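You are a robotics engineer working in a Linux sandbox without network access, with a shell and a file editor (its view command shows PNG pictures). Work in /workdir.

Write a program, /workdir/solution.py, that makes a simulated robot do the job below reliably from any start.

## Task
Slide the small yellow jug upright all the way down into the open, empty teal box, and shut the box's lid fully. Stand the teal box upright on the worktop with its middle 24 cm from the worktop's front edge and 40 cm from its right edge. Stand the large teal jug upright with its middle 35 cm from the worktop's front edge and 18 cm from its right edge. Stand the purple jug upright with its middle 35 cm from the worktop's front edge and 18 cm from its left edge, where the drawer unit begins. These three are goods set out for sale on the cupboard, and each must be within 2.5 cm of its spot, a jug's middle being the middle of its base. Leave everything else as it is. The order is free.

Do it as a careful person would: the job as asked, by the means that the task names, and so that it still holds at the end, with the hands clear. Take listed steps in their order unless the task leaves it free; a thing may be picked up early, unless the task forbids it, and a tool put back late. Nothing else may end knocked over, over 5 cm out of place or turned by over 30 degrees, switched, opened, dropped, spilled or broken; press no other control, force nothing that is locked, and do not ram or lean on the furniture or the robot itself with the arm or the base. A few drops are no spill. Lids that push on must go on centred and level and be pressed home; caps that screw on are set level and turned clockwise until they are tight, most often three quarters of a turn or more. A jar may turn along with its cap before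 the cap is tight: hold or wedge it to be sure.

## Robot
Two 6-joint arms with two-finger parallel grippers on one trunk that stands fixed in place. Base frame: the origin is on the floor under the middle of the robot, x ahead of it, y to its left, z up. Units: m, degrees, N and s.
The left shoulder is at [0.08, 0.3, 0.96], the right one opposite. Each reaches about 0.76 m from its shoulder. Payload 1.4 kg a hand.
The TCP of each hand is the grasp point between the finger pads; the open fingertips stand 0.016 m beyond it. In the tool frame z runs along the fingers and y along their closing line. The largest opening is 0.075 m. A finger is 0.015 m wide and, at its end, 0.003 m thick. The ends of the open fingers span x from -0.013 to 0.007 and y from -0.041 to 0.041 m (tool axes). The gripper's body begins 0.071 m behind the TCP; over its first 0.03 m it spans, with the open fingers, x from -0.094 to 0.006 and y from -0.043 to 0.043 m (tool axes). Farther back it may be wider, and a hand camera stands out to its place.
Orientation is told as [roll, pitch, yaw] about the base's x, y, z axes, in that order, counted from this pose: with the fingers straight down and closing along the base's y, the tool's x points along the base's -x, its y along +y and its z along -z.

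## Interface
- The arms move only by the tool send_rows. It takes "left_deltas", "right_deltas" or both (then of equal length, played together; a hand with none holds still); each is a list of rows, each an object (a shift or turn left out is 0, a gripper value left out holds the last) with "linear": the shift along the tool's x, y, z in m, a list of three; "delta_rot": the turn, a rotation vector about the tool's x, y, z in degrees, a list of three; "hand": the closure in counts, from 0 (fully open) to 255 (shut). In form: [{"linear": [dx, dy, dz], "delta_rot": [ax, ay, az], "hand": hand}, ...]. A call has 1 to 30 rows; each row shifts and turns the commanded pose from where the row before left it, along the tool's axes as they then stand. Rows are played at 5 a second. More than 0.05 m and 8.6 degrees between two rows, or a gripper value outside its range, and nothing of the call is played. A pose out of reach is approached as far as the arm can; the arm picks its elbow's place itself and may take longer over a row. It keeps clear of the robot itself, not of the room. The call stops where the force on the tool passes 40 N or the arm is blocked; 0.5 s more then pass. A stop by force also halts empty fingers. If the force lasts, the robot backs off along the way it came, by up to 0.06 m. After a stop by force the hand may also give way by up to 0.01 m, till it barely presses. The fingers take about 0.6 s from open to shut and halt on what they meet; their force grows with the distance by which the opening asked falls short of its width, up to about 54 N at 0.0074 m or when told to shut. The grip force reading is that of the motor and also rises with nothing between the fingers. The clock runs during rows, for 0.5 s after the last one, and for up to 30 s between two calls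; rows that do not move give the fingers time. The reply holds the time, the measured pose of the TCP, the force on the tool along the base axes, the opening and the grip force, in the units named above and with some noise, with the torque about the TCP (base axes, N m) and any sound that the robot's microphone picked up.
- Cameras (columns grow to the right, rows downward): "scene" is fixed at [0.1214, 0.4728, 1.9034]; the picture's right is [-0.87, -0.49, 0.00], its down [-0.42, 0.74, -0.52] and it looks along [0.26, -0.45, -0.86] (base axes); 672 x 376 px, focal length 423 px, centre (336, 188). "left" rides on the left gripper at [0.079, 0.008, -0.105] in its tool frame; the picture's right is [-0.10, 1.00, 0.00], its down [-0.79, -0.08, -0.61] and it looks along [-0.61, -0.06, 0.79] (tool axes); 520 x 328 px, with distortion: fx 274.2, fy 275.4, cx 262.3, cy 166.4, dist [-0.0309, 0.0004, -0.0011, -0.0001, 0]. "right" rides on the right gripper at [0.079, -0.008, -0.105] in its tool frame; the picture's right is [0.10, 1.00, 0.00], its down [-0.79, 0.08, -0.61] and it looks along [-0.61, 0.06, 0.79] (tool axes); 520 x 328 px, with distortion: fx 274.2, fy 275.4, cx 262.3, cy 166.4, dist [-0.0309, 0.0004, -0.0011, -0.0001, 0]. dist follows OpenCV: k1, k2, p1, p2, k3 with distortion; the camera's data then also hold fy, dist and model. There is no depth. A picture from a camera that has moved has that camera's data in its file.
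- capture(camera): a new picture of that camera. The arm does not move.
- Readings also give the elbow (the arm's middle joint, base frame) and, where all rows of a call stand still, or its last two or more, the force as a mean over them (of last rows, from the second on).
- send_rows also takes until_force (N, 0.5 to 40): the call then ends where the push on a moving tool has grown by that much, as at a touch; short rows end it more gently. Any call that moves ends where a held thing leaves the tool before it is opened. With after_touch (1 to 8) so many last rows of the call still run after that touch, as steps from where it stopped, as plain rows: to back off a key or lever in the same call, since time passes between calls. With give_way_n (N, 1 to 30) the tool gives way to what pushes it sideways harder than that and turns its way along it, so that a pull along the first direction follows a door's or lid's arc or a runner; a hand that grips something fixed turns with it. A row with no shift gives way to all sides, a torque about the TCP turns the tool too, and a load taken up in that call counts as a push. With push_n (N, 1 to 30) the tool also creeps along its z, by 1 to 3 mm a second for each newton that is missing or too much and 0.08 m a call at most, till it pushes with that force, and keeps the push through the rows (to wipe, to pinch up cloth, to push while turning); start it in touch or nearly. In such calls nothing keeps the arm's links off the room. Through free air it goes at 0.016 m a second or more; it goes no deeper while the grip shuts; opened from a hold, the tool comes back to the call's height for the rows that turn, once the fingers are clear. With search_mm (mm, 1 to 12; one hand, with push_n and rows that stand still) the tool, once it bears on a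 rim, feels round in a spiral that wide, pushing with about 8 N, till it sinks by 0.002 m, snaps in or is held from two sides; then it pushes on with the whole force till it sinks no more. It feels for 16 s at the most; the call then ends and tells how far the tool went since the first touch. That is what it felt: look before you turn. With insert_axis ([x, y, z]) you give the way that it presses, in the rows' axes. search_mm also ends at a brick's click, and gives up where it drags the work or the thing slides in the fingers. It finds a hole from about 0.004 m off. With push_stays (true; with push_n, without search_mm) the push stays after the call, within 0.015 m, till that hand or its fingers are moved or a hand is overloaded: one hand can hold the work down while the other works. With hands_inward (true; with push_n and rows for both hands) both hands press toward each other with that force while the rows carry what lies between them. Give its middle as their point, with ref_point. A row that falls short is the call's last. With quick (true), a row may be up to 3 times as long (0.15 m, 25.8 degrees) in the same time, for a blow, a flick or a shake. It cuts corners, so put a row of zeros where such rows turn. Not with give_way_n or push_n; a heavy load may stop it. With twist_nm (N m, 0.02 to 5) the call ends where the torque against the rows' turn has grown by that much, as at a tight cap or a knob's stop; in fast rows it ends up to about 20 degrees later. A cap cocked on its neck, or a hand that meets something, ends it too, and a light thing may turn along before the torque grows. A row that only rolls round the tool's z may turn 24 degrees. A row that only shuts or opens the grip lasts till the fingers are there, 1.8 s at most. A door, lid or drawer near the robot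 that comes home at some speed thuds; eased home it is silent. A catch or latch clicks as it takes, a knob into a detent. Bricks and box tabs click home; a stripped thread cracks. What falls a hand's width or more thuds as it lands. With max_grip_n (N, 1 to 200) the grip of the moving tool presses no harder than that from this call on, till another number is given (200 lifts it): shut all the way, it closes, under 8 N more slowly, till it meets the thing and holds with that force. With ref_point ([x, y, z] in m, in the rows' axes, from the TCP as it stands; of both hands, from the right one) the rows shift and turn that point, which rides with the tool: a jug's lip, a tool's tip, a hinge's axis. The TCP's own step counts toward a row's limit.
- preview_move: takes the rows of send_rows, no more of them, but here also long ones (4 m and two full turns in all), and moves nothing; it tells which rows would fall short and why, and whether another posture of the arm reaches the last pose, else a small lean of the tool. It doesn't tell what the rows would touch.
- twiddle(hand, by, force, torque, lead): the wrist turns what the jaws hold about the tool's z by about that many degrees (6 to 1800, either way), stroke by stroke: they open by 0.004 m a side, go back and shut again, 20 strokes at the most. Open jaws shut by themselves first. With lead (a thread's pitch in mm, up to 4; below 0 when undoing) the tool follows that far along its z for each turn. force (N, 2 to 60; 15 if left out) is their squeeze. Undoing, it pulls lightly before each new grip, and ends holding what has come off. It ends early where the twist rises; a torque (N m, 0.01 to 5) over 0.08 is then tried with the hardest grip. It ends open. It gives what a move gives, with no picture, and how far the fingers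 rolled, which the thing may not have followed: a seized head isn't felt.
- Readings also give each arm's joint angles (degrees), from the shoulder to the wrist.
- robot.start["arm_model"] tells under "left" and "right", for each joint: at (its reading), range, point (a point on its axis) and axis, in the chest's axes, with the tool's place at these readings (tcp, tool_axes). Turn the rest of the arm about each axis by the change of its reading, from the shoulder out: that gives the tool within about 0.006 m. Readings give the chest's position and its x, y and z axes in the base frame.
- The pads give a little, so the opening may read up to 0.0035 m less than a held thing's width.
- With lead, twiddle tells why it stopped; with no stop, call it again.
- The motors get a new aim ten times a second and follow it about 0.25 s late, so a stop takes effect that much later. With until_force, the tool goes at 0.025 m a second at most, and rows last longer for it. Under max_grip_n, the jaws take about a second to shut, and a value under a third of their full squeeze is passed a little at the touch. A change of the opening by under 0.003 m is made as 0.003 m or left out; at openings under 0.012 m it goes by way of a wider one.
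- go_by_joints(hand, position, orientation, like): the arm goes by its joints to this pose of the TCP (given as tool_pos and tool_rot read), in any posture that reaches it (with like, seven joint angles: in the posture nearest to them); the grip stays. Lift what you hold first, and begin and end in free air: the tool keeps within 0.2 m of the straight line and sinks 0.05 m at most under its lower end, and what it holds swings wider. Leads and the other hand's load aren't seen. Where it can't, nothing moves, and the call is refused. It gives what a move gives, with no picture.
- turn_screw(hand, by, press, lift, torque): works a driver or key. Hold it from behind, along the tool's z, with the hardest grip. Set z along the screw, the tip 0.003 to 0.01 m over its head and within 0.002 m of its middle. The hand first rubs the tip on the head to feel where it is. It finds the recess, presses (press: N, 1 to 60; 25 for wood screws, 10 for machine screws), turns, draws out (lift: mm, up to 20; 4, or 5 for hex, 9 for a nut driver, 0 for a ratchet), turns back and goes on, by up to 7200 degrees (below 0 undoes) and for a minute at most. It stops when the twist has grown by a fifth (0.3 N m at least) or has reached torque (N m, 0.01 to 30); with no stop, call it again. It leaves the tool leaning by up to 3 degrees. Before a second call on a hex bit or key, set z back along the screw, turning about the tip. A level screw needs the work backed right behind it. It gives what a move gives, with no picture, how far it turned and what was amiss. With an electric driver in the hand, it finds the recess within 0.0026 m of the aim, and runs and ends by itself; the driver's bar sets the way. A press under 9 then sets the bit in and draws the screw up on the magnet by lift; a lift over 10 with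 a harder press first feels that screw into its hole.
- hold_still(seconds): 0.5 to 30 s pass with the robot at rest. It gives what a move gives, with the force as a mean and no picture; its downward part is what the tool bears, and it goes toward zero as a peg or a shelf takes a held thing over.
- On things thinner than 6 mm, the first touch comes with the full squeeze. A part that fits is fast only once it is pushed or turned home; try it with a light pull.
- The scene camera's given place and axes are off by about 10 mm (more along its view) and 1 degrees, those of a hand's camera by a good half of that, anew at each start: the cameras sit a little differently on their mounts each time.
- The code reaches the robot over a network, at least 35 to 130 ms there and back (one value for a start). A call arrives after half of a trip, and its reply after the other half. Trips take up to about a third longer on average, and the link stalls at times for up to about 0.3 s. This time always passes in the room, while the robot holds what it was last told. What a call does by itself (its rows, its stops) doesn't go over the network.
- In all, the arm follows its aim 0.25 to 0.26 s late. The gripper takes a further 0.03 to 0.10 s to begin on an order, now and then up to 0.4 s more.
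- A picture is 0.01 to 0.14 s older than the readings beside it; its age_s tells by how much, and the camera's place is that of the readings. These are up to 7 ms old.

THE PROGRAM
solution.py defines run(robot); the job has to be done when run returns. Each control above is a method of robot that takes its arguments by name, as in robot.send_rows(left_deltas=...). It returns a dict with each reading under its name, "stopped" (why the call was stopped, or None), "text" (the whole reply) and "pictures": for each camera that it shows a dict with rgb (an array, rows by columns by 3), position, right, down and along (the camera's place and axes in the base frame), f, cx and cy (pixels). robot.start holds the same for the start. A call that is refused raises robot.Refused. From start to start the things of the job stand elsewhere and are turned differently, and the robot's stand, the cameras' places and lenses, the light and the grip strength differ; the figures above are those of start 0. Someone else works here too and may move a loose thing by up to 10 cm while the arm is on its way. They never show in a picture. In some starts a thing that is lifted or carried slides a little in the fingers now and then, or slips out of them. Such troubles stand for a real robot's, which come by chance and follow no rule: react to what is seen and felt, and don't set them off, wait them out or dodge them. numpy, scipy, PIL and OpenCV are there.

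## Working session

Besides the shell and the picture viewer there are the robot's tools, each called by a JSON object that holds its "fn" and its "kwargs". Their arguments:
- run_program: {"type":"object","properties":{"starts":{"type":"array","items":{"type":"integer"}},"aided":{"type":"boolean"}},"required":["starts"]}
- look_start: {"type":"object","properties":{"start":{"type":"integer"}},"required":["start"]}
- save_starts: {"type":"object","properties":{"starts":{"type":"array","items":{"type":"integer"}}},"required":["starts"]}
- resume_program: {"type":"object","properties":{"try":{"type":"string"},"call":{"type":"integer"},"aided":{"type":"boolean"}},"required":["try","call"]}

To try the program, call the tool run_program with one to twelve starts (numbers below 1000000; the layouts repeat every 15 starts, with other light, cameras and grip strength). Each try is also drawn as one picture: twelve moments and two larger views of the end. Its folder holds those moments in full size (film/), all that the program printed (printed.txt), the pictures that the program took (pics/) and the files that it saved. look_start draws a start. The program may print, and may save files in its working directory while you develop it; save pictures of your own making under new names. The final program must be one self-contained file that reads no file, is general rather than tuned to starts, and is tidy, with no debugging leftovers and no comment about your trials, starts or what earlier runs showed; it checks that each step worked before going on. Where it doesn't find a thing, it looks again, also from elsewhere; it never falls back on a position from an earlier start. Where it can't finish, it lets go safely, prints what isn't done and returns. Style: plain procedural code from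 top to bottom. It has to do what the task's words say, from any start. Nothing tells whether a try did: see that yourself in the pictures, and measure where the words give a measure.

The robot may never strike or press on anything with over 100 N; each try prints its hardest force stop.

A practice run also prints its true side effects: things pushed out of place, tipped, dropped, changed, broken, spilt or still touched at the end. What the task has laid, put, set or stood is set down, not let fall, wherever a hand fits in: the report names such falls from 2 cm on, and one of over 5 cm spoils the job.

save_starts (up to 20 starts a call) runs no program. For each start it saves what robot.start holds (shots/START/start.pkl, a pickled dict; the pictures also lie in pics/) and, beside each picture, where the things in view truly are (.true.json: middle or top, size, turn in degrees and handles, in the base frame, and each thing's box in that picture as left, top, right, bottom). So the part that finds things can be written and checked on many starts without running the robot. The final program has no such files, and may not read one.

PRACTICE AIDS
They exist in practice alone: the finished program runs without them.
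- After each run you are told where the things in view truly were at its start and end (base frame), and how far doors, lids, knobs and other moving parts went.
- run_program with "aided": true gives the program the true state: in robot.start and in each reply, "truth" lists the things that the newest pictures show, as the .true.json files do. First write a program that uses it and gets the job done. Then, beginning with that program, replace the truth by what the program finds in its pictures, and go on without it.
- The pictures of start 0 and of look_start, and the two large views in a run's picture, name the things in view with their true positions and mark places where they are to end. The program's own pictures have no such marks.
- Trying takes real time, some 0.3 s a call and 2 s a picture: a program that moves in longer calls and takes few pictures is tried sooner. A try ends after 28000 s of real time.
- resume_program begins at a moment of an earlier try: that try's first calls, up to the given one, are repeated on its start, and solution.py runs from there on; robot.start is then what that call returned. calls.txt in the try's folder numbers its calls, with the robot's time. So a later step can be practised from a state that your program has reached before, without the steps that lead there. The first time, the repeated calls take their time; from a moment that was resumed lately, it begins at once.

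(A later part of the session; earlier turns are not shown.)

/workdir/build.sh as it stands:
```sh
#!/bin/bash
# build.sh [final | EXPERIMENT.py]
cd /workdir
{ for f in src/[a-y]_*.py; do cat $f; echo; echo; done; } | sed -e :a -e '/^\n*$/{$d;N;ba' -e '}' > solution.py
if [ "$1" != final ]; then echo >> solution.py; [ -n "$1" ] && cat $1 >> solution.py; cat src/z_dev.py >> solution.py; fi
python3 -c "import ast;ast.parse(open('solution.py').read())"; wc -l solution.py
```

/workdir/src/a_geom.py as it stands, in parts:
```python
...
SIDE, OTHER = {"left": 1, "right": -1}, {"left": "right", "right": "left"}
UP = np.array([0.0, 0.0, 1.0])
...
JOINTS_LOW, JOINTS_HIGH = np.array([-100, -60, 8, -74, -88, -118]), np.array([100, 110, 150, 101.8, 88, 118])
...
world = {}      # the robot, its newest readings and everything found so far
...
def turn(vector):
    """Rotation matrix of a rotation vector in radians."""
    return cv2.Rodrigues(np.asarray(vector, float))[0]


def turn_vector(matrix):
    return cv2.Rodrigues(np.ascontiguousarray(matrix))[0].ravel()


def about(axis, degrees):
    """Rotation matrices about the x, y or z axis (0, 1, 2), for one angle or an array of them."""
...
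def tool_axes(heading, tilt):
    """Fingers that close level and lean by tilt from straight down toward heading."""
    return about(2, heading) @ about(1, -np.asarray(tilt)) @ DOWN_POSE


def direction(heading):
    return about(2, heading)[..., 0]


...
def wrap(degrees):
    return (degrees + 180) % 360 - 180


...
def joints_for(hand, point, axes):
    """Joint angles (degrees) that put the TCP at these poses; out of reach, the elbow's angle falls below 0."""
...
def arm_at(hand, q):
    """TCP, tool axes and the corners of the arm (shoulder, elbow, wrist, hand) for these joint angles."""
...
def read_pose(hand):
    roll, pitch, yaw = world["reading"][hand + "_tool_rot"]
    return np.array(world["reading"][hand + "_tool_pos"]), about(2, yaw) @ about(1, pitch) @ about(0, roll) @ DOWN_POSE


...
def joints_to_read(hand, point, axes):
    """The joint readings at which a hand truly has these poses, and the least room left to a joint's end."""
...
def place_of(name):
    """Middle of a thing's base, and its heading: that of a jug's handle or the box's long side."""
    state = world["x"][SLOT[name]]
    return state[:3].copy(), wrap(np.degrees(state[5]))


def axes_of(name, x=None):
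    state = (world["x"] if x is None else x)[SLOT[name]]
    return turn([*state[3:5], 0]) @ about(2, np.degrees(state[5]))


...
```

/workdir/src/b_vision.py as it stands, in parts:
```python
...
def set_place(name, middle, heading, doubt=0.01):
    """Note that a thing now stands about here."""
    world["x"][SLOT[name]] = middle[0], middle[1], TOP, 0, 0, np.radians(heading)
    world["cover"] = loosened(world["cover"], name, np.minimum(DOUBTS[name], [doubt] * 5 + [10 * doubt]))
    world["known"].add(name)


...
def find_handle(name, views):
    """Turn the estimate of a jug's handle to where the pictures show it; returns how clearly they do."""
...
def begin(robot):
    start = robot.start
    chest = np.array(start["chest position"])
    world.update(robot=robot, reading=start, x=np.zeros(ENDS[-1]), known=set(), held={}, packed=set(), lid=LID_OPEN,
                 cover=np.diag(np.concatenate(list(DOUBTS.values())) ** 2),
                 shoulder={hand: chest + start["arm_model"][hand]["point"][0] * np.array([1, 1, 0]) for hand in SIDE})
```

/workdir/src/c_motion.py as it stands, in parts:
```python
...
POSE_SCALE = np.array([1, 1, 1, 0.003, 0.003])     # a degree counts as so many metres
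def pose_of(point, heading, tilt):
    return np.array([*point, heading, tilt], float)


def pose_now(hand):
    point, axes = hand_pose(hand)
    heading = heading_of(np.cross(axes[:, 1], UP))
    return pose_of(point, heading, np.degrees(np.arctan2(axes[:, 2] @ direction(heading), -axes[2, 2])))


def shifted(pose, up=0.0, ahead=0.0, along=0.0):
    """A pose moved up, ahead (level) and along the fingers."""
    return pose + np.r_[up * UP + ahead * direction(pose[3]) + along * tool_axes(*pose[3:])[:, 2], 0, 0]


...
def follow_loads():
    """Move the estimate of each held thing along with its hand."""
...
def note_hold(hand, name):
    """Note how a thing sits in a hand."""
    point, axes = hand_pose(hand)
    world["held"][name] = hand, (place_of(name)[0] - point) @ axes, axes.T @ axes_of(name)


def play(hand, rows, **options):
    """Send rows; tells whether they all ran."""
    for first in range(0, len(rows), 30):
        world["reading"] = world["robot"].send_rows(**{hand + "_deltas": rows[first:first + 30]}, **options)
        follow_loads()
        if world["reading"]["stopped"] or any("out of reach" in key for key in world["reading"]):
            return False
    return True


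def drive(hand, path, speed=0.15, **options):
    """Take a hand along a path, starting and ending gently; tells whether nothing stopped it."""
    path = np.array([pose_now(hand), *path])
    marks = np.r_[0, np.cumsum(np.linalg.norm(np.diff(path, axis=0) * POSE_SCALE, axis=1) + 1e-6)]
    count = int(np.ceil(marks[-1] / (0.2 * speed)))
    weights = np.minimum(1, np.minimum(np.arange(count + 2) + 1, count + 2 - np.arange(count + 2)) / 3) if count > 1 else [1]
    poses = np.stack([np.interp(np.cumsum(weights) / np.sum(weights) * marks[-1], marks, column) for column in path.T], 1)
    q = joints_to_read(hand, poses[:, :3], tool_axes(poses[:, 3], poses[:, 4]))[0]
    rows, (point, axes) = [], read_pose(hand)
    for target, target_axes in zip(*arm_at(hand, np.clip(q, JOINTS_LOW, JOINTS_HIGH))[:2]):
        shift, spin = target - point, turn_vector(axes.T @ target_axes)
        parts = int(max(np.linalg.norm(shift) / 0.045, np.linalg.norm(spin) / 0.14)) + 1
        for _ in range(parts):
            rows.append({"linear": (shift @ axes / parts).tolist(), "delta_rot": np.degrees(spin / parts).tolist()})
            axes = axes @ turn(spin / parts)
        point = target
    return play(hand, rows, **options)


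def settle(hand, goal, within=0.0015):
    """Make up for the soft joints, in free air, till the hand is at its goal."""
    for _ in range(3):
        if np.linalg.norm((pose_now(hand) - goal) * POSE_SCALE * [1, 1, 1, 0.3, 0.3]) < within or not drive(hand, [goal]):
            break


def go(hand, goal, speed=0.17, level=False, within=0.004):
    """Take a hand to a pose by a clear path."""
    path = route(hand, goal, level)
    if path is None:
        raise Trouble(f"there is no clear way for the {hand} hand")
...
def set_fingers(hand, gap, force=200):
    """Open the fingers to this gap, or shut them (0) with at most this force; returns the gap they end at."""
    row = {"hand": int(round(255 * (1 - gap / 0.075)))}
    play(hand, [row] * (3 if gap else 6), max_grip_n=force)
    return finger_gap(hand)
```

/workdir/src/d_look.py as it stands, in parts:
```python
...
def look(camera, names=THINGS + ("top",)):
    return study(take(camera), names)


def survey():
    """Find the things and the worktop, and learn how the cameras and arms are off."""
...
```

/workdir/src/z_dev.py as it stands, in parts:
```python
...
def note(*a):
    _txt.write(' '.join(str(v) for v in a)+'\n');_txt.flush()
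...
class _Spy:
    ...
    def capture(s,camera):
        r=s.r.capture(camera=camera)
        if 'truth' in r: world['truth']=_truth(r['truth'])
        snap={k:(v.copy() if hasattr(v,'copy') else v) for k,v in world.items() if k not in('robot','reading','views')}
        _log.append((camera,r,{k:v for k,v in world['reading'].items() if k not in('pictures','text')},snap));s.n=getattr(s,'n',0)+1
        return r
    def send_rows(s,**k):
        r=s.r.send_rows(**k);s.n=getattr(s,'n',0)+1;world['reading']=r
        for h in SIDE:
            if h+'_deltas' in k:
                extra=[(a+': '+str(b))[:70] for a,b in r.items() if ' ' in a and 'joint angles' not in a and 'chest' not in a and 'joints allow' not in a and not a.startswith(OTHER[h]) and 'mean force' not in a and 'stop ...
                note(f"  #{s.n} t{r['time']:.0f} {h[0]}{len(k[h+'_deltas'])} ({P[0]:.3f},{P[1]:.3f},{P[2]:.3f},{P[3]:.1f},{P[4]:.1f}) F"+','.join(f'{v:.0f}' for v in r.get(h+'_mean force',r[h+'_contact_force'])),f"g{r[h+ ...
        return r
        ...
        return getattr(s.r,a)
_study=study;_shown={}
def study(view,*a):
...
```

```bash
cd /workdir; sed -n '/TRIAL/,$p' runs/008_start2/log.txt | grep -v ' [lr]1 (' | cut -c1-150 | head -150
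```

```text
TRIAL teal 0.057 0.177 80
  #14 t20 r8 (0.356,-0.397,1.039,-0.2,54.0) F0,0,2 g75.0/0 
LOOK 7 r te59/75 ye81/86 | ye(0.546,-0.172,0.870,60,t0)
  #17 t23 r7 (0.406,-0.404,1.053,3.2,80.4) F1,0,3 g75.0/0 
  #18 t24 r5 (0.432,-0.402,1.038,3.0,79.2) F-2,0,-0 g75.0/0 
  #21 t27 r6 (0.435,-0.402,1.048,3.2,80.0) F-2,0,-0 g12.2/51 
   TRUE teal [ 0.4895 -0.4014  0.87  ] tilt 0
  #23 t29 r4 (0.433,-0.402,1.048,3.0,77.9) F1,-1,-2 g12.2/51 
   TRUE teal [ 0.4845 -0.3994  0.87  ] tilt 1
  #28 t33 r6 (0.431,-0.401,1.052,2.7,77.9) F1,0,-7 g12.2/51 
  #29 t34 r4 (0.450,-0.400,1.062,3.1,79.3) F-5,1,-9 g12.2/51 
  #31 t37 r8 (0.441,-0.403,1.064,2.9,80.5) F3,-1,-3 g12.0/51 
   TRUE teal [ 0.4825 -0.4021  0.869 ] tilt 10
  #33 t39 r6 (0.438,-0.404,1.060,3.5,82.6) F3,-0,-2 g12.0/52 
   TRUE teal [ 0.4825 -0.4021  0.868 ] tilt 7
  #38 t44 r3 (0.436,-0.404,1.056,3.0,81.6) F-0,0,0 g75.0/0 
   TRUE teal [ 0.4787 -0.4159  0.87  ] tilt 0
  #40 t46 r6 (0.390,-0.408,1.070,2.1,82.7) F3,-1,2 g75.0/0 
TRIAL teal 0.064 0.12 55
  #41 t48 r7 (0.352,-0.452,1.037,18.3,55.4) F-0,1,-1 g75.0/0 
LOOK 14 r te66/84 ye83/89 bo38/97 to18/106 | te(0.480,-0.416,0.870,-162,t0) T:te(0.479,-0.416,0.870,-163,t0)
  #44 t50 r5 (0.395,-0.445,1.013,18.0,55.1) F-1,-1,2 g75.0/0 
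  #48 t54 r5 (0.419,-0.437,0.992,18.1,55.5) F-1,-0,4 g75.0/0 
  #51 t58 r6 (0.419,-0.434,0.988,18.0,54.9) F-3,1,0 g9.7/50 
   TRUE teal [ 0.4787 -0.4159  0.87  ] tilt 0
  #53 t59 r5 (0.415,-0.434,0.992,17.6,53.1) F0,-2,-2 g9.7/51 
   TRUE teal [ 0.4757 -0.4149  0.869 ] tilt 7
  #58 t63 r6 (0.419,-0.435,1.004,17.8,54.7) F1,1,-5 g9.7/51 
  #59 t65 r4 (0.434,-0.429,1.016,18.1,56.0) F-5,2,-2 g9.9/51 
  #61 t68 r8 (0.431,-0.434,1.014,18.7,57.2) F0,0,-0 g9.7/50 
   TRUE teal [ 0.4846 -0.4136  0.869 ] tilt 12
  #63 t70 r7 (0.427,-0.437,1.008,19.2,58.4) F-1,-1,4 g9.7/51 
   TRUE teal [ 0.4788 -0.4212  0.87  ] tilt 0
  #68 t74 r3 (0.417,-0.435,0.985,17.7,53.4) F-1,0,0 g74.8/0 
   TRUE teal [ 0.4788 -0.4212  0.87  ] tilt 0
  #70 t76 r6 (0.379,-0.445,1.006,17.4,52.1) F1,1,-3 g74.8/0 
TRIAL teal 0.058 0.166 62
  #71 t77 r4 (0.354,-0.460,1.041,17.3,55.1) F3,-3,1 g74.8/0 
LOOK 21 r te65/83 ye85/90 bo34/97 to16/107 | te(0.480,-0.421,0.870,-163,t0) T:te(0.479,-0.421,0.870,-163,t0)
  #73 t79 r5 (0.397,-0.447,1.056,17.9,62.2) F-1,0,1 g74.8/0 
  #77 t83 r5 (0.423,-0.438,1.040,18.3,62.4) F-0,-1,2 g74.8/0 
  #80 t86 r6 (0.425,-0.439,1.034,17.9,61.9) F-0,-0,1 g11.3/51 
   TRUE teal [ 0.4788 -0.4222  0.87  ] tilt 0
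  #82 t88 r5 (0.421,-0.437,1.035,17.4,59.8) F-5,3,-7 g11.3/51 
   TRUE teal [ 0.4696 -0.4256  0.869 ] tilt 4
  #87 t92 r6 (0.429,-0.439,1.065,18.4,64.4) F-1,1,-0 g12.0/51 
  #88 t94 r4 (0.444,-0.434,1.064,19.0,64.4) F-4,1,-0 g12.0/50 
  #89 t95 r4 (0.438,-0.437,1.062,19.1,64.5) F5,-2,1 g12.0/51 
  #90 t97 r8 (0.438,-0.437,1.062,19.1,64.5) F3,-2,0 g12.0/51 
   TRUE teal [ 0.4805 -0.4214  0.87  ] tilt 2
  #92 t99 r6 (0.437,-0.437,1.062,19.1,64.5) F3,-2,1 g12.0/51 
  #94 t101 r4 (0.434,-0.439,1.059,18.5,63.6) F3,-2,4 g12.0/51 
  #95 t104 r8 (0.434,-0.439,1.059,18.6,63.6) F2,-1,4 g12.0/51 
   TRUE teal [ 0.4796 -0.4216  0.87  ] tilt 1
  #97 t105 r6 (0.433,-0.439,1.059,18.6,63.4) F1,-1,3 g12.2/31 
  #100 t109 r8 (0.434,-0.437,1.058,18.3,62.9) F2,0,6 g12.2/31 
   TRUE teal [ 0.4816 -0.4196  0.87  ] tilt 0
  #102 t111 r6 (0.434,-0.437,1.058,18.4,62.9) F2,1,6 g12.2/21 
  #105 t115 r8 (0.436,-0.437,1.057,18.5,63.4) F2,1,8 g12.2/21 
   TRUE teal [ 0.4837 -0.4199  0.87  ] tilt 0
  #107 t117 r6 (0.433,-0.438,1.054,19.5,65.4) F3,-0,12 g12.4/20 
   TRUE teal [ 0.4796 -0.4206  0.869 ] tilt 2
  #112 t121 r3 (0.373,-0.423,0.953,11.5,45.3) F2,-1,2 g75.0/0 
   TRUE teal [ 0.4819 -0.4177  0.87  ] tilt 0
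  #114 t123 r7 (0.335,-0.429,0.984,10.3,43.7) F2,1,-2 g75.0/0 
  #115 t125 r9 (0.249,-0.301,1.122,0.8,36.1) F-1,-1,-3 g75.0/0 
TRIAL purple 0.053 0.151 80
  #116 t127 l7 (0.377,0.302,1.041,-0.1,54.9) F-1,1,1 g75.0/0 
LOOK 31 l pu65/83 bo44/86 | T:te(0.482,-0.418,0.870,-165,t0)
  #118 t130 l7 (0.427,0.300,1.025,-0.0,80.1) F-3,2,1 g75.0/0 
  #122 t134 l6 (0.450,0.301,1.018,0.1,79.4) F-2,-0,-0 g75.0/0 
  #125 t137 l6 (0.456,0.301,1.022,0.1,80.1) F-2,-0,-0 g12.2/51 
   TRUE purple [0.5115 0.299  0.87  ] tilt 0
  #127 t138 l4 (0.455,0.300,1.023,0.0,78.0) F1,1,-5 g12.2/50 
   TRUE purple [0.5045 0.2987 0.87  ] tilt 2
  #132 t142 l6 (0.453,0.301,1.027,-0.1,78.1) F0,-0,-6 g12.2/51 
  #133 t144 l4 (0.473,0.301,1.040,0.1,80.0) F-6,1,-8 g12.2/51 
  #135 t147 l8 (0.461,0.301,1.036,-0.0,80.0) F4,0,-3 g12.2/51 
   TRUE purple [0.5055 0.3    0.87  ] tilt 9
  #137 t148 l5 (0.458,0.302,1.032,0.1,82.2) F1,-1,-1 g12.2/51 
   TRUE purple [0.5055 0.3    0.87  ] tilt 6
  #142 t152 l3 (0.458,0.301,1.031,0.0,82.1) F-1,0,-1 g74.5/0 
   TRUE purple [0.5062 0.2919 0.87  ] tilt 0
  #144 t154 l6 (0.413,0.300,1.046,-0.1,83.7) F3,-0,1 g74.5/0 
TRIAL purple 0.06 0.1 55
  #145 t156 l6 (0.376,0.270,1.036,9.9,54.4) F-3,2,-4 g74.5/0 
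LOOK 38 l pu64/82 bo27/96 | pu(0.502,0.293,0.870,-170,t0) T:pu(0.506,0.292,0.870,-170,t0)
  #148 t159 l6 (0.420,0.275,0.994,12.1,55.5) F-2,-1,1 g74.5/0 
  #152 t163 l5 (0.438,0.282,0.968,12.3,54.1) F-3,-0,-1 g74.5/0 
  #157 t168 l6 (0.445,0.281,0.971,11.9,55.2) F-2,0,0 g9.9/51 
   TRUE purple [0.5102 0.2911 0.87  ] tilt 0
  #159 t169 l4 (0.442,0.281,0.975,12.0,53.5) F-3,-0,-6 g9.9/51 
   TRUE purple [0.5012 0.2901 0.872 ] tilt 3
  #164 t174 l6 (0.438,0.282,0.981,11.7,53.5) F3,-1,-4 g9.9/51 
  #165 t175 l4 (0.456,0.286,0.982,12.0,54.1) F-4,0,-5 g9.9/51 
  #167 t178 l8 (0.450,0.281,0.984,12.0,55.0) F4,0,-3 g9.9/51 
   TRUE purple [0.5122 0.2921 0.869 ] tilt 5
  #169 t180 l6 (0.450,0.281,0.984,12.0,55.0) F4,0,-3 g9.9/51 
  #172 t183 l8 (0.454,0.282,0.993,12.0,56.8) F4,0,-1 g9.9/51 
   TRUE purple [0.5141 0.2934 0.869 ] tilt 10
  #174 t186 l7 (0.456,0.281,0.990,12.2,59.5) F1,-1,2 g9.9/50 
   TRUE purple [0.5121 0.2914 0.869 ] tilt 5
  #179 t190 l3 (0.430,0.282,0.950,11.5,50.5) F0,-1,2 g75.0/0 
   TRUE purple [0.5071 0.2917 0.87  ] tilt 0
  #181 t191 l6 (0.392,0.274,0.979,10.9,49.3) F3,1,0 g75.0/0 
real 287.4296715259552
```

```bash
cd /workdir; python3 - <<'E'
s=open('src/c_motion.py').read()
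a=s.index('def play(');b=s.index('def settle')
s=s[:a]+'''def play(hand, rows, **options):
    """Send rows and keep track of the commanded pose; tells whether they all ran."""
    for first in range(0, len(rows), 30):
        world["reading"] = world["robot"].send_rows(**{hand + "_deltas": rows[first:first + 30]}, **options)
        follow_loads()
        if world["reading"]["stopped"] or any("out of reach" in key for key in world["reading"]):
            world["command"][hand] = read_pose(hand)
            return False
    point, axes = world["command"][hand]
    for row in rows:
        point, axes = point + axes @ row.get("linear", [0, 0, 0]), axes @ turn(np.radians(row.get("delta_rot", [0, 0, 0])))
    world["command"][hand] = point, axes
    return True


def command_poses(hand, points, axes_list, **options):
    """Take the commanded pose through these poses, a row each where the step allows it."""
    rows, (point, axes) = [], world["command"][hand]
    for target, target_axes in zip(points, axes_list):
        shift, spin = target - point, turn_vector(axes.T @ target_axes)
        parts = int(max(np.linalg.norm(shift) / 0.045, np.linalg.norm(spin) / 0.14)) + 1
        for _ in range(parts):
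            rows.append({"linear": (shift @ axes / parts).tolist(), "delta_rot": np.degrees(spin / parts).tolist()})
            axes = axes @ turn(spin / parts)
        point = target
    return play(hand, rows, **options)


def strain(hand):
    """How far each joint's command lies ahead of its reading (degrees): the soft joints trail under load."""
    return joints_for(hand, *world["command"][hand]) - joints_for(hand, *read_pose(hand))


def drive(hand, path, speed=0.15, ahead=None, **options):
    """Take a hand along a path, starting and ending gently, with the command so far ahead as to make up for the
    joints' present strain; tells whether nothing stopped it."""
    path = np.array([pose_now(hand), *path])
    marks = np.r_[0, np.cumsum(np.linalg.norm(np.diff(path, axis=0) * POSE_SCALE, axis=1) + 1e-6)]
    count = int(np.ceil(marks[-1] / (0.2 * speed)))
    weights = np.minimum(1, np.minimum(np.arange(count + 2) + 1, count + 2 - np.arange(count + 2)) / 3) if count > 1 else [1]
    shares = np.cumsum(weights) / np.sum(weights)
    poses = np.stack([np.interp(shares * marks[-1], marks, column) for column in path.T], 1)
    q = joints_to_read(hand, poses[:, :3], tool_axes(poses[:, 3], poses[:, 4]))[0]
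    q = q + np.clip(strain(hand) if ahead is None else ahead, -4, 4)
    return command_poses(hand, *arm_at(hand, np.clip(q, JOINTS_LOW, JOINTS_HIGH))[:2], **options)


def relax(hand):
    """Bring the command back to where the hand is, so that it presses on nothing."""
    command_poses(hand, *([part] for part in read_pose(hand)))


'''+s[b:]
open('src/c_motion.py','w').write(s)
s=open('src/b_vision.py').read()
s+='''    world["command"] = {hand: read_pose(hand) for hand in SIDE}
'''
open('src/b_vision.py','w').write(s)
s=open('src/z_dev.py').read()
s=s.replace("_study=study;","""_play=play
def play(hand,rows,**o):
    r=_play(hand,rows,**o)
    _txt.seek(_txt.tell()-1);note(' S'+','.join(f'{v:.1f}' for v in strain(hand)));return r
_study=study;""")
open('src/z_dev.py','w').write(s)
E
cat > exp/common.py <<'E'
def jug_pose(name,out,z,tilt,off=0):
    middle,heading=place_of(name)
    return pose_of(middle+out*direction(heading+off)+z*UP,wrap(heading+off+180),tilt)
def tr(name,cam='scene'):
    r=world['robot'].capture(camera=cam);t=world['truth'].get(name)
    note('   TRUE',name,*(t or []),world['truth'].get('lid'));return t
E
cat exp/common.py > exp/e3.py; cat >> exp/e3.py <<'E'
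def run(robot):
    begin(robot);survey()
    hand,name='right','teal'
    go(hand,jug_pose(name,0.13,0.17,55));v=look(hand);find_handle(name,[v])
    g=jug_pose(name,0.078,0.095,55)
    go(hand,shifted(g,along=-0.035));drive(hand,[g],0.05);settle(hand,g);look(hand)
    set_fingers(hand,0);note_hold(hand,name);tr(name)
    for k in range(1,5):
        drive(hand,[g+k/4*np.array([0.22,0.03,0,8,0])-[0,0,0.002,0,0]],0.06);tr(name)
    drive(hand,[g+np.array([0.22,0.08,0,8,0])],0.06);tr(name)
    drive(hand,[g+np.array([0.16,0.08,0,8,0])],0.06);tr(name)
    relax(hand);set_fingers(hand,0.075);world['held'].clear();tr(name)
    drive(hand,[shifted(pose_now(hand),along=-0.05)],0.08);look(hand)
    # neck grip
    t=world['truth'][name];set_place(name,t[0],t[1])
    go(hand,jug_pose(name,0.13,0.17,55));look(hand)
    g=jug_pose(name,0.006,0.177,86,off=-5)
    p=shifted(g,along=-0.06);drive(hand,[p],0.1);settle(hand,p,0.001);look(hand)
    g=jug_pose(name,0.006,0.177,86,off=-5)
    p=shifted(g,along=-0.03);drive(hand,[p],0.05);settle(hand,p,0.001);look(hand)
    drive(hand,[g],0.025);tr(name,hand);set_fingers(hand,0);tr(name,hand)
    up=shifted(g,up=0.015);drive(hand,[up],0.04);settle(hand,up);tr(name)
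    drive(hand,[shifted(up,ahead=0.03)],0.08);tr(name)
    drive(hand,[shifted(g,ahead=0.03,up=-0.008)],0.03);relax(hand);tr(name);set_fingers(hand,0.075);tr(name)
    drive(hand,[shifted(pose_now(hand),along=-0.05)],0.05);tr(name)
    hand,name='left','purple'
    go(hand,jug_pose(name,0.13,0.17,55));v=look(hand);find_handle(name,[v])
    g=jug_pose(name,0.072,0.083,58)
    go(hand,shifted(g,along=-0.035));drive(hand,[g],0.05);settle(hand,g);look(hand)
    set_fingers(hand,0);note_hold(hand,name);tr(name)
    drive(hand,[g+np.array([0.2,-0.03,-0.002,-8,0])],0.06);tr(name)
    relax(hand);set_fingers(hand,0.075);world['held'].clear();tr(name)
    drive(hand,[shifted(pose_now(hand),along=-0.05)],0.08);look(hand)
E
./build.sh exp/e3.py
```

```text
1065 solution.py
```

{"fn": "run_program", "kwargs": {"starts": [2], "aided": true}}

```text
start 2: the program ran to its end; ended at 90 s after 86 calls; force stops 0; side effects: none; picture: runs/009_start2/film.png
truly, at the start (base frame, m): small vacuum jug middle [0.552, -0.159, 0.945], turned 60.0 degrees; small jug box middle [0.589, 0.091, 0.966], turned -180.0 degrees; small jug box lid middle [0.589, 0.003, 1.103], turned to 133.6 degrees (shut 0.0, open 170.0); large vacuum jug middle [0.474, -0.399, 0.972], turned -180.0 degrees; medium vacuum jug middle [0.495, 0.299, 0.957], turned -180.0 degrees; medium jug lid middle [0.511, 0.299, 1.04], turned 180.0 degrees; large jug lid middle [0.49, -0.399, 1.07], turned 180.0 degrees; small jug lid middle [0.544, -0.173, 1.015], turned 60.0 degrees; right store cupboard door middle [0.397, -0.249, 0.491], turned to 0.0 degrees (shut 0.0, open 108.0); left store cupboard door middle [0.397, 0.149, 0.491], turned to 0.0 degrees (shut 0.0, open 108.0)
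truly, at the end (base frame, m): small vacuum jug middle [0.552, -0.159, 0.945], turned 60.0 degrees; small jug box middle [0.589, 0.091, 0.966], turned -180.0 degrees; small jug box lid middle [0.589, 0.003, 1.103], turned to 133.6 degrees (shut 0.0, open 170.0); large vacuum jug middle [0.672, -0.311, 0.972], turned -178.0 degrees; medium vacuum jug middle [0.689, 0.27, 0.957], turned 173.0 degrees; large jug lid middle [0.689, -0.311, 1.07], turned -178.0 degrees; medium jug lid middle [0.705, 0.268, 1.04], turned 173.0 degrees; small jug lid middle [0.544, -0.173, 1.015], turned 60.0 degrees; microfibre cloth middle [0.647, 0.671, 0.873], its own corners [[0.824, 0.514, 0.873], [0.803, 0.836, 0.875], [0.48, 0.822, 0.873], [0.501, 0.5, 0.875]], 100% lying open
truly, parts that move: small jug box lid turns from 0 (shut) to 170 (open) degrees: 133.6 at the start, 133.6 to 133.6 on the way, 133.6 at the end; right store cupboard door turns from 0 (shut) to 108 (open) degrees: 0 at the start, 0 to 0 on the way, 0 at the end; left store cupboard door turns from 0 (shut) to 108 (open) degrees: 0 at the start, 0 to 0 on the way, 0 at the end
```

```bash
cd /workdir; L=$(ls -d runs/* | tail -1); sed -n '/#14 /,$p' $L/log.txt | cut -c1-150 | head -150
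```

```text
  #14 t19 r8 (0.358,-0.396,1.041,-0.1,54.4) F0,0,2 g75.0/0  S-0.4,0.4,0.8,-1.2,-0.6,-0.2
  #15 t20 r1 (0.363,-0.401,1.037,0.1,55.1) F1,-0,3 g75.0/0  S-0.2,0.1,0.3,-0.4,-0.3,-0.0
LOOK 7 r te63/80 ye83/88 | ye(0.546,-0.172,0.870,60,t0)
  #17 t22 r4 (0.383,-0.406,0.987,2.4,55.2) F0,-2,3 g75.0/0  S0.1,0.7,0.1,-0.5,-0.4,-0.4
  #18 t23 r6 (0.411,-0.402,0.958,3.8,54.1) F-3,0,-2 g75.0/0  S0.3,0.2,-0.4,-0.7,0.3,0.4
  #19 t24 r1 (0.415,-0.404,0.964,3.0,55.2) F3,-2,1 g75.0/0  S0.3,-0.1,-0.6,0.1,0.5,0.3
  #20 t25 r1 (0.414,-0.404,0.964,3.0,55.0) F0,-0,-4 g75.0/0  S0.4,-0.4,-0.6,0.3,0.7,0.2
LOOK 8 r te35/97 ye58/84 |
  #22 t27 r6 (0.416,-0.404,0.965,3.0,54.8) F-2,0,-1 g11.8/51  S0.3,-0.5,-0.2,-0.1,0.6,0.2
   TRUE teal [ 0.4905 -0.4011  0.87  ] -177.0 0 133.6
  #24 t29 r7 (0.463,-0.396,0.964,4.3,54.3) F-4,0,1 g11.8/51  S0.3,0.6,-0.6,-1.4,-0.1,-0.0
   TRUE teal [ 0.5375 -0.3918  0.87  ] -176.0 0 133.6
  #26 t32 r8 (0.524,-0.389,0.964,6.9,55.2) F-6,-1,-0 g11.8/52  S0.4,0.7,-0.5,-1.3,0.0,-0.1
   TRUE teal [ 0.5974 -0.3833  0.87  ] -174.0 0 133.6
  #28 t34 r7 (0.581,-0.381,0.964,8.9,55.5) F-9,2,-0 g11.8/51  S0.4,0.6,-0.5,-0.7,0.0,-0.2
   TRUE teal [ 0.6543 -0.3727  0.87  ] -172.0 0 133.6
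  #30 t36 r7 (0.633,-0.372,0.965,11.1,55.5) F-7,1,0 g11.8/51  S0.4,1.2,-1.4,0.1,0.1,-0.3
   TRUE teal [ 0.7072 -0.3609  0.87  ] -169.0 0 133.6
  #32 t38 r7 (0.640,-0.331,0.965,10.0,55.3) F3,-2,2 g11.8/51  S0.9,-0.0,0.3,0.0,-0.5,-0.3
   TRUE teal [ 0.7143 -0.3234  0.87  ] -171.0 0 133.6
  #34 t40 r8 (0.578,-0.319,0.965,11.3,56.2) F6,-0,1 g11.8/51  S0.3,-0.3,-0.2,2.1,-0.8,-0.4
   TRUE teal [ 0.6532 -0.3091  0.87  ] -170.0 0 133.6
  #36 t41 r1 (0.578,-0.320,0.964,11.2,56.2) F-0,0,-0 g11.8/51  S0.0,-0.1,0.1,0.0,-0.2,-0.0
  #37 t43 r3 (0.578,-0.320,0.964,11.1,56.2) F3,-1,1 g75.0/0  S0.1,0.0,-0.2,0.2,-0.1,-0.1
   TRUE teal [ 0.6532 -0.3091  0.87  ] -170.0 0 133.6
  #39 t44 r6 (0.541,-0.327,0.992,11.0,56.4) F4,0,-0 g75.0/0  S-0.2,-0.6,0.6,0.4,-0.5,-0.3
LOOK 17 r te60/79 ye35/76 to19/100 | te(0.654,-0.307,0.870,-169,t1) T:te(0.653,-0.309,0.870,-170,t0)
  #41 t46 r4 (0.522,-0.331,1.033,10.3,54.4) F0,-0,-2 g75.0/0  S-0.2,-0.6,-0.7,0.8,-0.2,-0.2
  #42 t47 r1 (0.524,-0.332,1.042,10.2,54.9) F-0,0,-2 g75.0/0  S-0.2,-0.5,-0.4,0.3,0.0,-0.0
LOOK 18 r te62/81 ye37/74 to14/100 |
  #44 t49 r8 (0.587,-0.316,1.063,5.0,86.8) F-0,-0,3 g75.0/0  S0.1,0.7,0.4,-0.8,0.3,0.3
  #45 t50 r1 (0.588,-0.315,1.051,5.1,86.0) F0,-1,1 g75.0/0  S0.4,0.5,0.5,-0.7,0.7,0.4
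  #46 t51 r1 (0.588,-0.314,1.050,4.8,85.9) F1,-2,0 g75.0/0  S0.2,0.3,0.4,-0.6,0.4,0.4
  #47 t52 r1 (0.588,-0.313,1.050,4.8,85.9) F2,-2,1 g75.0/0  S0.0,0.1,0.3,-0.4,0.0,0.3
LOOK 19 r te40/71 |
  #49 t54 r6 (0.615,-0.310,1.049,5.0,86.3) F-4,-1,-1 g75.0/0  S-0.0,0.9,-1.1,0.5,-0.1,0.2
  #50 t54 r1 (0.621,-0.310,1.051,5.0,86.2) F-6,0,0 g75.0/0  S-0.1,0.8,-0.7,0.5,-0.2,0.1
  #51 t55 r1 (0.621,-0.310,1.051,5.0,86.2) F-2,-1,1 g75.0/0  S-0.1,0.6,-0.3,0.4,-0.2,0.0
  #52 t56 r1 (0.621,-0.310,1.051,5.0,86.2) F0,-1,1 g75.0/0  S-0.2,0.5,0.1,0.4,-0.4,-0.0
LOOK 20 r te25/45 |
  #54 t58 r8 (0.646,-0.307,1.045,5.6,85.6) F-6,0,-1 g75.0/0  S-0.0,0.9,-0.7,0.4,0.4,-0.1
   TRUE teal [ 0.6564 -0.308   0.87  ] -173.0 0 133.6
  #56 t61 r6 (0.646,-0.308,1.045,5.6,85.5) F-6,0,0 g73.9/50  S0.0,0.9,-0.6,0.1,0.4,-0.1
   TRUE teal [ 0.6564 -0.308   0.87  ] -173.0 0 133.6
  #58 t62 r5 (0.648,-0.307,1.046,5.4,83.9) F-6,0,-2 g73.9/48  S0.1,0.2,-1.2,-0.7,0.8,-0.1
  #59 t63 r1 (0.648,-0.307,1.047,5.2,83.4) F-3,-0,-0 g73.9/49  S0.1,-0.5,-1.2,-2.7,1.0,-0.1
  #60 t64 r1 (0.648,-0.308,1.048,4.9,83.6) F-0,0,-3 g73.7/50  S0.1,-1.2,-1.2,-4.4,0.9,-0.1
  #61 t65 r1 (0.648,-0.309,1.048,4.9,83.6) F-3,-0,-4 g73.7/48  S0.1,-1.8,-1.3,-5.8,0.8,-0.2
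   TRUE teal [ 0.6574 -0.3083  0.87  ] -174.0 1 133.6
  #63 t66 r5 (0.673,-0.307,1.049,4.5,83.1) F-6,-1,-6 g73.7/48  S0.2,-1.3,-2.4,-6.3,0.4,-0.2
   TRUE teal [ 0.6814 -0.3106  0.87  ] -175.0 2 133.6
  #65 t68 r5 (0.679,-0.306,1.047,4.7,85.4) F1,-0,-1 g73.7/48  S0.2,-0.7,-0.8,-6.8,0.0,-0.0
  #66 t69 r2 (0.679,-0.307,1.046,4.5,85.2) F-0,0,0 g73.7/48  S0.1,-0.0,-0.2,0.0,-0.1,-0.1
   TRUE teal [ 0.6904 -0.3096  0.869 ] -175.0 1 133.6
  #68 t70 r3 (0.679,-0.307,1.045,4.5,85.1) F-0,0,-1 g75.0/0  S0.1,0.0,-0.2,-0.1,-0.1,-0.1
   TRUE teal [ 0.6914 -0.3106  0.87  ] -175.0 0 133.6
  #70 t72 r8 (0.632,-0.309,1.045,4.6,84.6) F5,0,1 g75.0/0  S-0.2,-0.9,0.3,-0.3,-0.3,0.0
   TRUE teal [ 0.6885 -0.3104  0.87  ] -178.0 0 133.6
  #72 t74 l7 (0.376,0.302,1.040,-0.0,54.8) F-2,2,1 g75.0/0  S0.3,0.2,0.6,-0.8,0.1,-0.0
LOOK 28 l pu64/81 bo46/88 | T:te(0.688,-0.310,0.870,-178,t0)
  #74 t76 l5 (0.407,0.302,0.973,0.1,58.0) F-0,-0,2 g75.0/0  S0.4,0.3,0.8,-1.0,0.4,0.1
  #75 t78 l6 (0.432,0.303,0.946,0.2,57.1) F-4,-0,0 g75.0/0  S0.2,0.4,-0.3,-0.8,0.3,0.1
  #76 t79 l1 (0.437,0.303,0.953,0.2,58.1) F-3,0,-2 g75.0/0  S0.3,0.3,-0.5,-0.4,0.5,0.3
LOOK 29 l pu53/88 bo23/96 |
  #78 t81 l6 (0.440,0.302,0.952,-0.0,58.1) F-3,-0,-0 g11.3/51  S0.3,0.2,-0.5,-0.4,0.3,0.2
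   TRUE purple [0.5115 0.299  0.87  ] 180.0 0 133.6
  #80 t86 l19 (0.634,0.277,0.951,-7.3,57.7) F-8,-0,-1 g11.3/51  S-0.0,0.6,-0.9,-0.6,0.7,0.3
   TRUE purple [0.7054 0.268  0.87  ] 173.0 0 133.6
  #82 t87 l1 (0.635,0.278,0.951,-7.1,57.7) F5,0,1 g11.3/51  S-0.1,0.0,0.1,-0.1,0.1,0.0
  #83 t88 l3 (0.635,0.277,0.951,-7.2,57.7) F0,1,0 g75.0/0  S0.0,-0.0,0.0,-0.0,0.1,0.1
   TRUE purple [0.7054 0.268  0.87  ] 173.0 0 133.6
  #85 t90 l6 (0.597,0.281,0.974,-7.0,57.6) F7,-1,0 g75.0/0  S0.2,-1.1,0.8,0.2,0.4,0.3
LOOK 33 l pu68/77 to14/100 | pu(0.701,0.272,0.870,173,t1) T:pu(0.705,0.268,0.870,173,t0)
real 144.79815793037415
```

```bash
cd /workdir; cat >> exp/common.py <<'E'
def lid_pose(heading,tilt,z=0.147,back=0.0):
    return shifted(pose_of(place_of('yellow')[0]+z*UP,heading,tilt),along=-back)
def box_pose(x,y,z,tilt,turn_=0):
    m,h=place_of('box');return pose_of(m+about(2,h)@[x,y,z],h+turn_,tilt)
def let_go(hand,gap=0.075,back=0.045):
    relax(hand);set_fingers(hand,gap)
    for n in list(world['held']):
        del world['held'][n];set_place(n,*place_of(n),0.004)
    drive(hand,[shifted(pose_now(hand),along=-back,up=0.005)],0.08)
def grab_yellow(heading,tilt,**k):
    hand='right'
    go(hand,shifted(lid_pose(heading,tilt,**k),along=-0.05));v=look(hand);find_handle('yellow',[v,look('scene')])
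    g=lid_pose(heading,tilt,**k);settle(hand,shifted(g,along=-0.05));drive(hand,[g],0.05);settle(hand,g)
    set_fingers(hand,0);note_hold(hand,'yellow');tr('yellow');return g
def slide_teal():
    hand,name='right','teal'
    go(hand,jug_pose(name,0.13,0.17,55));v=look(hand);find_handle(name,[v])
    g=jug_pose(name,0.078,0.095,55)
    go(hand,shifted(g,along=-0.035));drive(hand,[g],0.05);settle(hand,g)
    set_fingers(hand,0);note_hold(hand,name)
    drive(hand,[g+np.array([0.2,0.0,-0.002,8,0]),g+np.array([0.225,0.12,-0.002,8,0])],0.07);let_go(hand);look(hand)
E
cat exp/common.py > exp/e4.py; cat >> exp/e4.py <<'E'
def run(robot):
    begin(robot);survey();slide_teal()
    hand='right'
    g=grab_yellow(20,42)
    up=shifted(g,up=0.012);drive(hand,[up],0.04);settle(hand,up,0.003);tr('yellow');look(hand)
    e=pose_of([0.45,-0.38,up[2]],55,42);drive(hand,[e],0.1);tr('yellow')
    drive(hand,[shifted(e,up=-0.014)],0.03,ahead=0);let_go(hand);tr('yellow')
    g=grab_yellow(-50,35)
    up=shifted(g,up=0.012);drive(hand,[up],0.04);settle(hand,up,0.003);tr('yellow')
    e=up.copy();e[3]+=wrap(180-place_of('yellow')[1]);drive(hand,[e],0.12);tr('yellow')
    drive(hand,[shifted(e,up=-0.014)],0.03,ahead=0);let_go(hand);tr('yellow')
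    go(hand,np.array([0.24,-0.44,1.1,-15,35]))
    hand='left'
    set_fingers(hand,0.04)
    go(hand,shifted(box_pose(-0.015,0.052,0.178,60),along=-0.05,up=0.01));look(hand)
    g=box_pose(-0.015,0.052,0.178,60);drive(hand,[g],0.05);settle(hand,g);look(hand)
    set_fingers(hand,0);note_hold(hand,'box');tr('box')
    up=shifted(g,up=0.008);drive(hand,[up],0.04);settle(hand,up,0.003);tr('box')
    e=pose_of([0.445,-0.13,up[2]],0,60);drive(hand,[e],0.1);settle(hand,e,0.003);tr('box')
    drive(hand,[shifted(e,up=-0.009)],0.03);let_go(hand,0.04);tr('box');set_fingers(hand,0.075)
    go(hand,np.array([0.33,0.0,1.15,-50,48]));look(hand);look('scene')
    hand='right'
    g=grab_yellow(0,57,back=0.004)
    up=shifted(g,up=0.012);drive(hand,[up],0.04);settle(hand,up,0.003);look(hand)
    e=box_pose(0.0165-0.003,0,0.147+0.002+0.205,57)
    drive(hand,[pose_of([0.45,-0.37,e[2]+0.01],0,60)],0.1);look('left');look('scene')
    drive(hand,[e],0.08);settle(hand,e);look('left');look('scene');look(hand)
    for k in range(2):
        want=place_of('box')[0]+about(2,place_of('box')[1])@[0.0165,0,0.2]
        e=pose_now(hand);e[:3]+=want-place_of('yellow')[0];e[4]+=np.degrees(np.arcsin(axes_of('yellow')[0,2]));settle(hand,e);look('left');look('scene')
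    for dz in (0.03,0.08,0.13,0.16,0.175,0.19,0.2):
        drive(hand,[shifted(e,up=-dz)],0.04);tr('yellow');note(world['truth']['box'])
    look('left');look(hand);drive(hand,[shifted(e,up=-0.2)],0.03,ahead=0);relax(hand);tr('yellow')
    set_fingers(hand,0.072);world['held'].clear();tr('yellow');drive(hand,[shifted(pose_now(hand),up=0.07,ahead=-0.02)],0.05);tr('yellow');tr('box')
E
./build.sh exp/e4.py
```

```text
1087 solution.py
```

{"fn": "run_program", "kwargs": {"starts": [2], "aided": true}}

```text
start 2: the program ran to its end; ended at 173 s after 160 calls; force stops 0; side effects: jug box tipped; picture: runs/010_start2/film.png
truly, at the start (base frame, m): small vacuum jug middle [0.552, -0.159, 0.945], turned 60.0 degrees; small jug box middle [0.589, 0.091, 0.966], turned -180.0 degrees; small jug box lid middle [0.589, 0.003, 1.103], turned to 133.6 degrees (shut 0.0, open 170.0); large vacuum jug middle [0.474, -0.399, 0.972], turned -180.0 degrees; medium vacuum jug middle [0.495, 0.299, 0.957], turned -180.0 degrees; medium jug lid middle [0.511, 0.299, 1.04], turned 180.0 degrees; large jug lid middle [0.49, -0.399, 1.07], turned 180.0 degrees; small jug lid middle [0.544, -0.173, 1.015], turned 60.0 degrees; right store cupboard door middle [0.397, -0.249, 0.491], turned to 0.0 degrees (shut 0.0, open 108.0); left store cupboard door middle [0.397, 0.149, 0.491], turned to 0.0 degrees (shut 0.0, open 108.0)
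truly, at the end (base frame, m): small vacuum jug middle [0.459, -0.181, 0.945], turned -179.0 degrees; small jug box middle [0.464, -0.024, 0.922], turned 179.0 degrees; store cupboard worktop top [0.648, -0.05, 0.87], turned -90.0 degrees; small jug box lid middle [0.467, 0.123, 0.956], turned to 72.0 degrees (shut 0.0, open 170.0); large vacuum jug middle [0.693, -0.288, 0.972], turned -172.0 degrees; medium vacuum jug middle [0.495, 0.299, 0.957], turned -180.0 degrees; small jug lid middle [0.475, -0.18, 1.015], turned -179.0 degrees; large jug lid middle [0.71, -0.285, 1.07], turned -172.0 degrees; medium jug lid middle [0.511, 0.299, 1.04], turned 180.0 degrees
truly, parts that move: small jug box lid turns from 0 (shut) to 170 (open) degrees: 133.6 at the start, 72 to 133.6 on the way, 72 at the end; right store cupboard door turns from 0 (shut) to 108 (open) degrees: 0 at the start, 0 to 0 on the way, 0 at the end; left store cupboard door turns from 0 (shut) to 108 (open) degrees: 0 at the start, 0 to 0 on the way, 0 at the end
```

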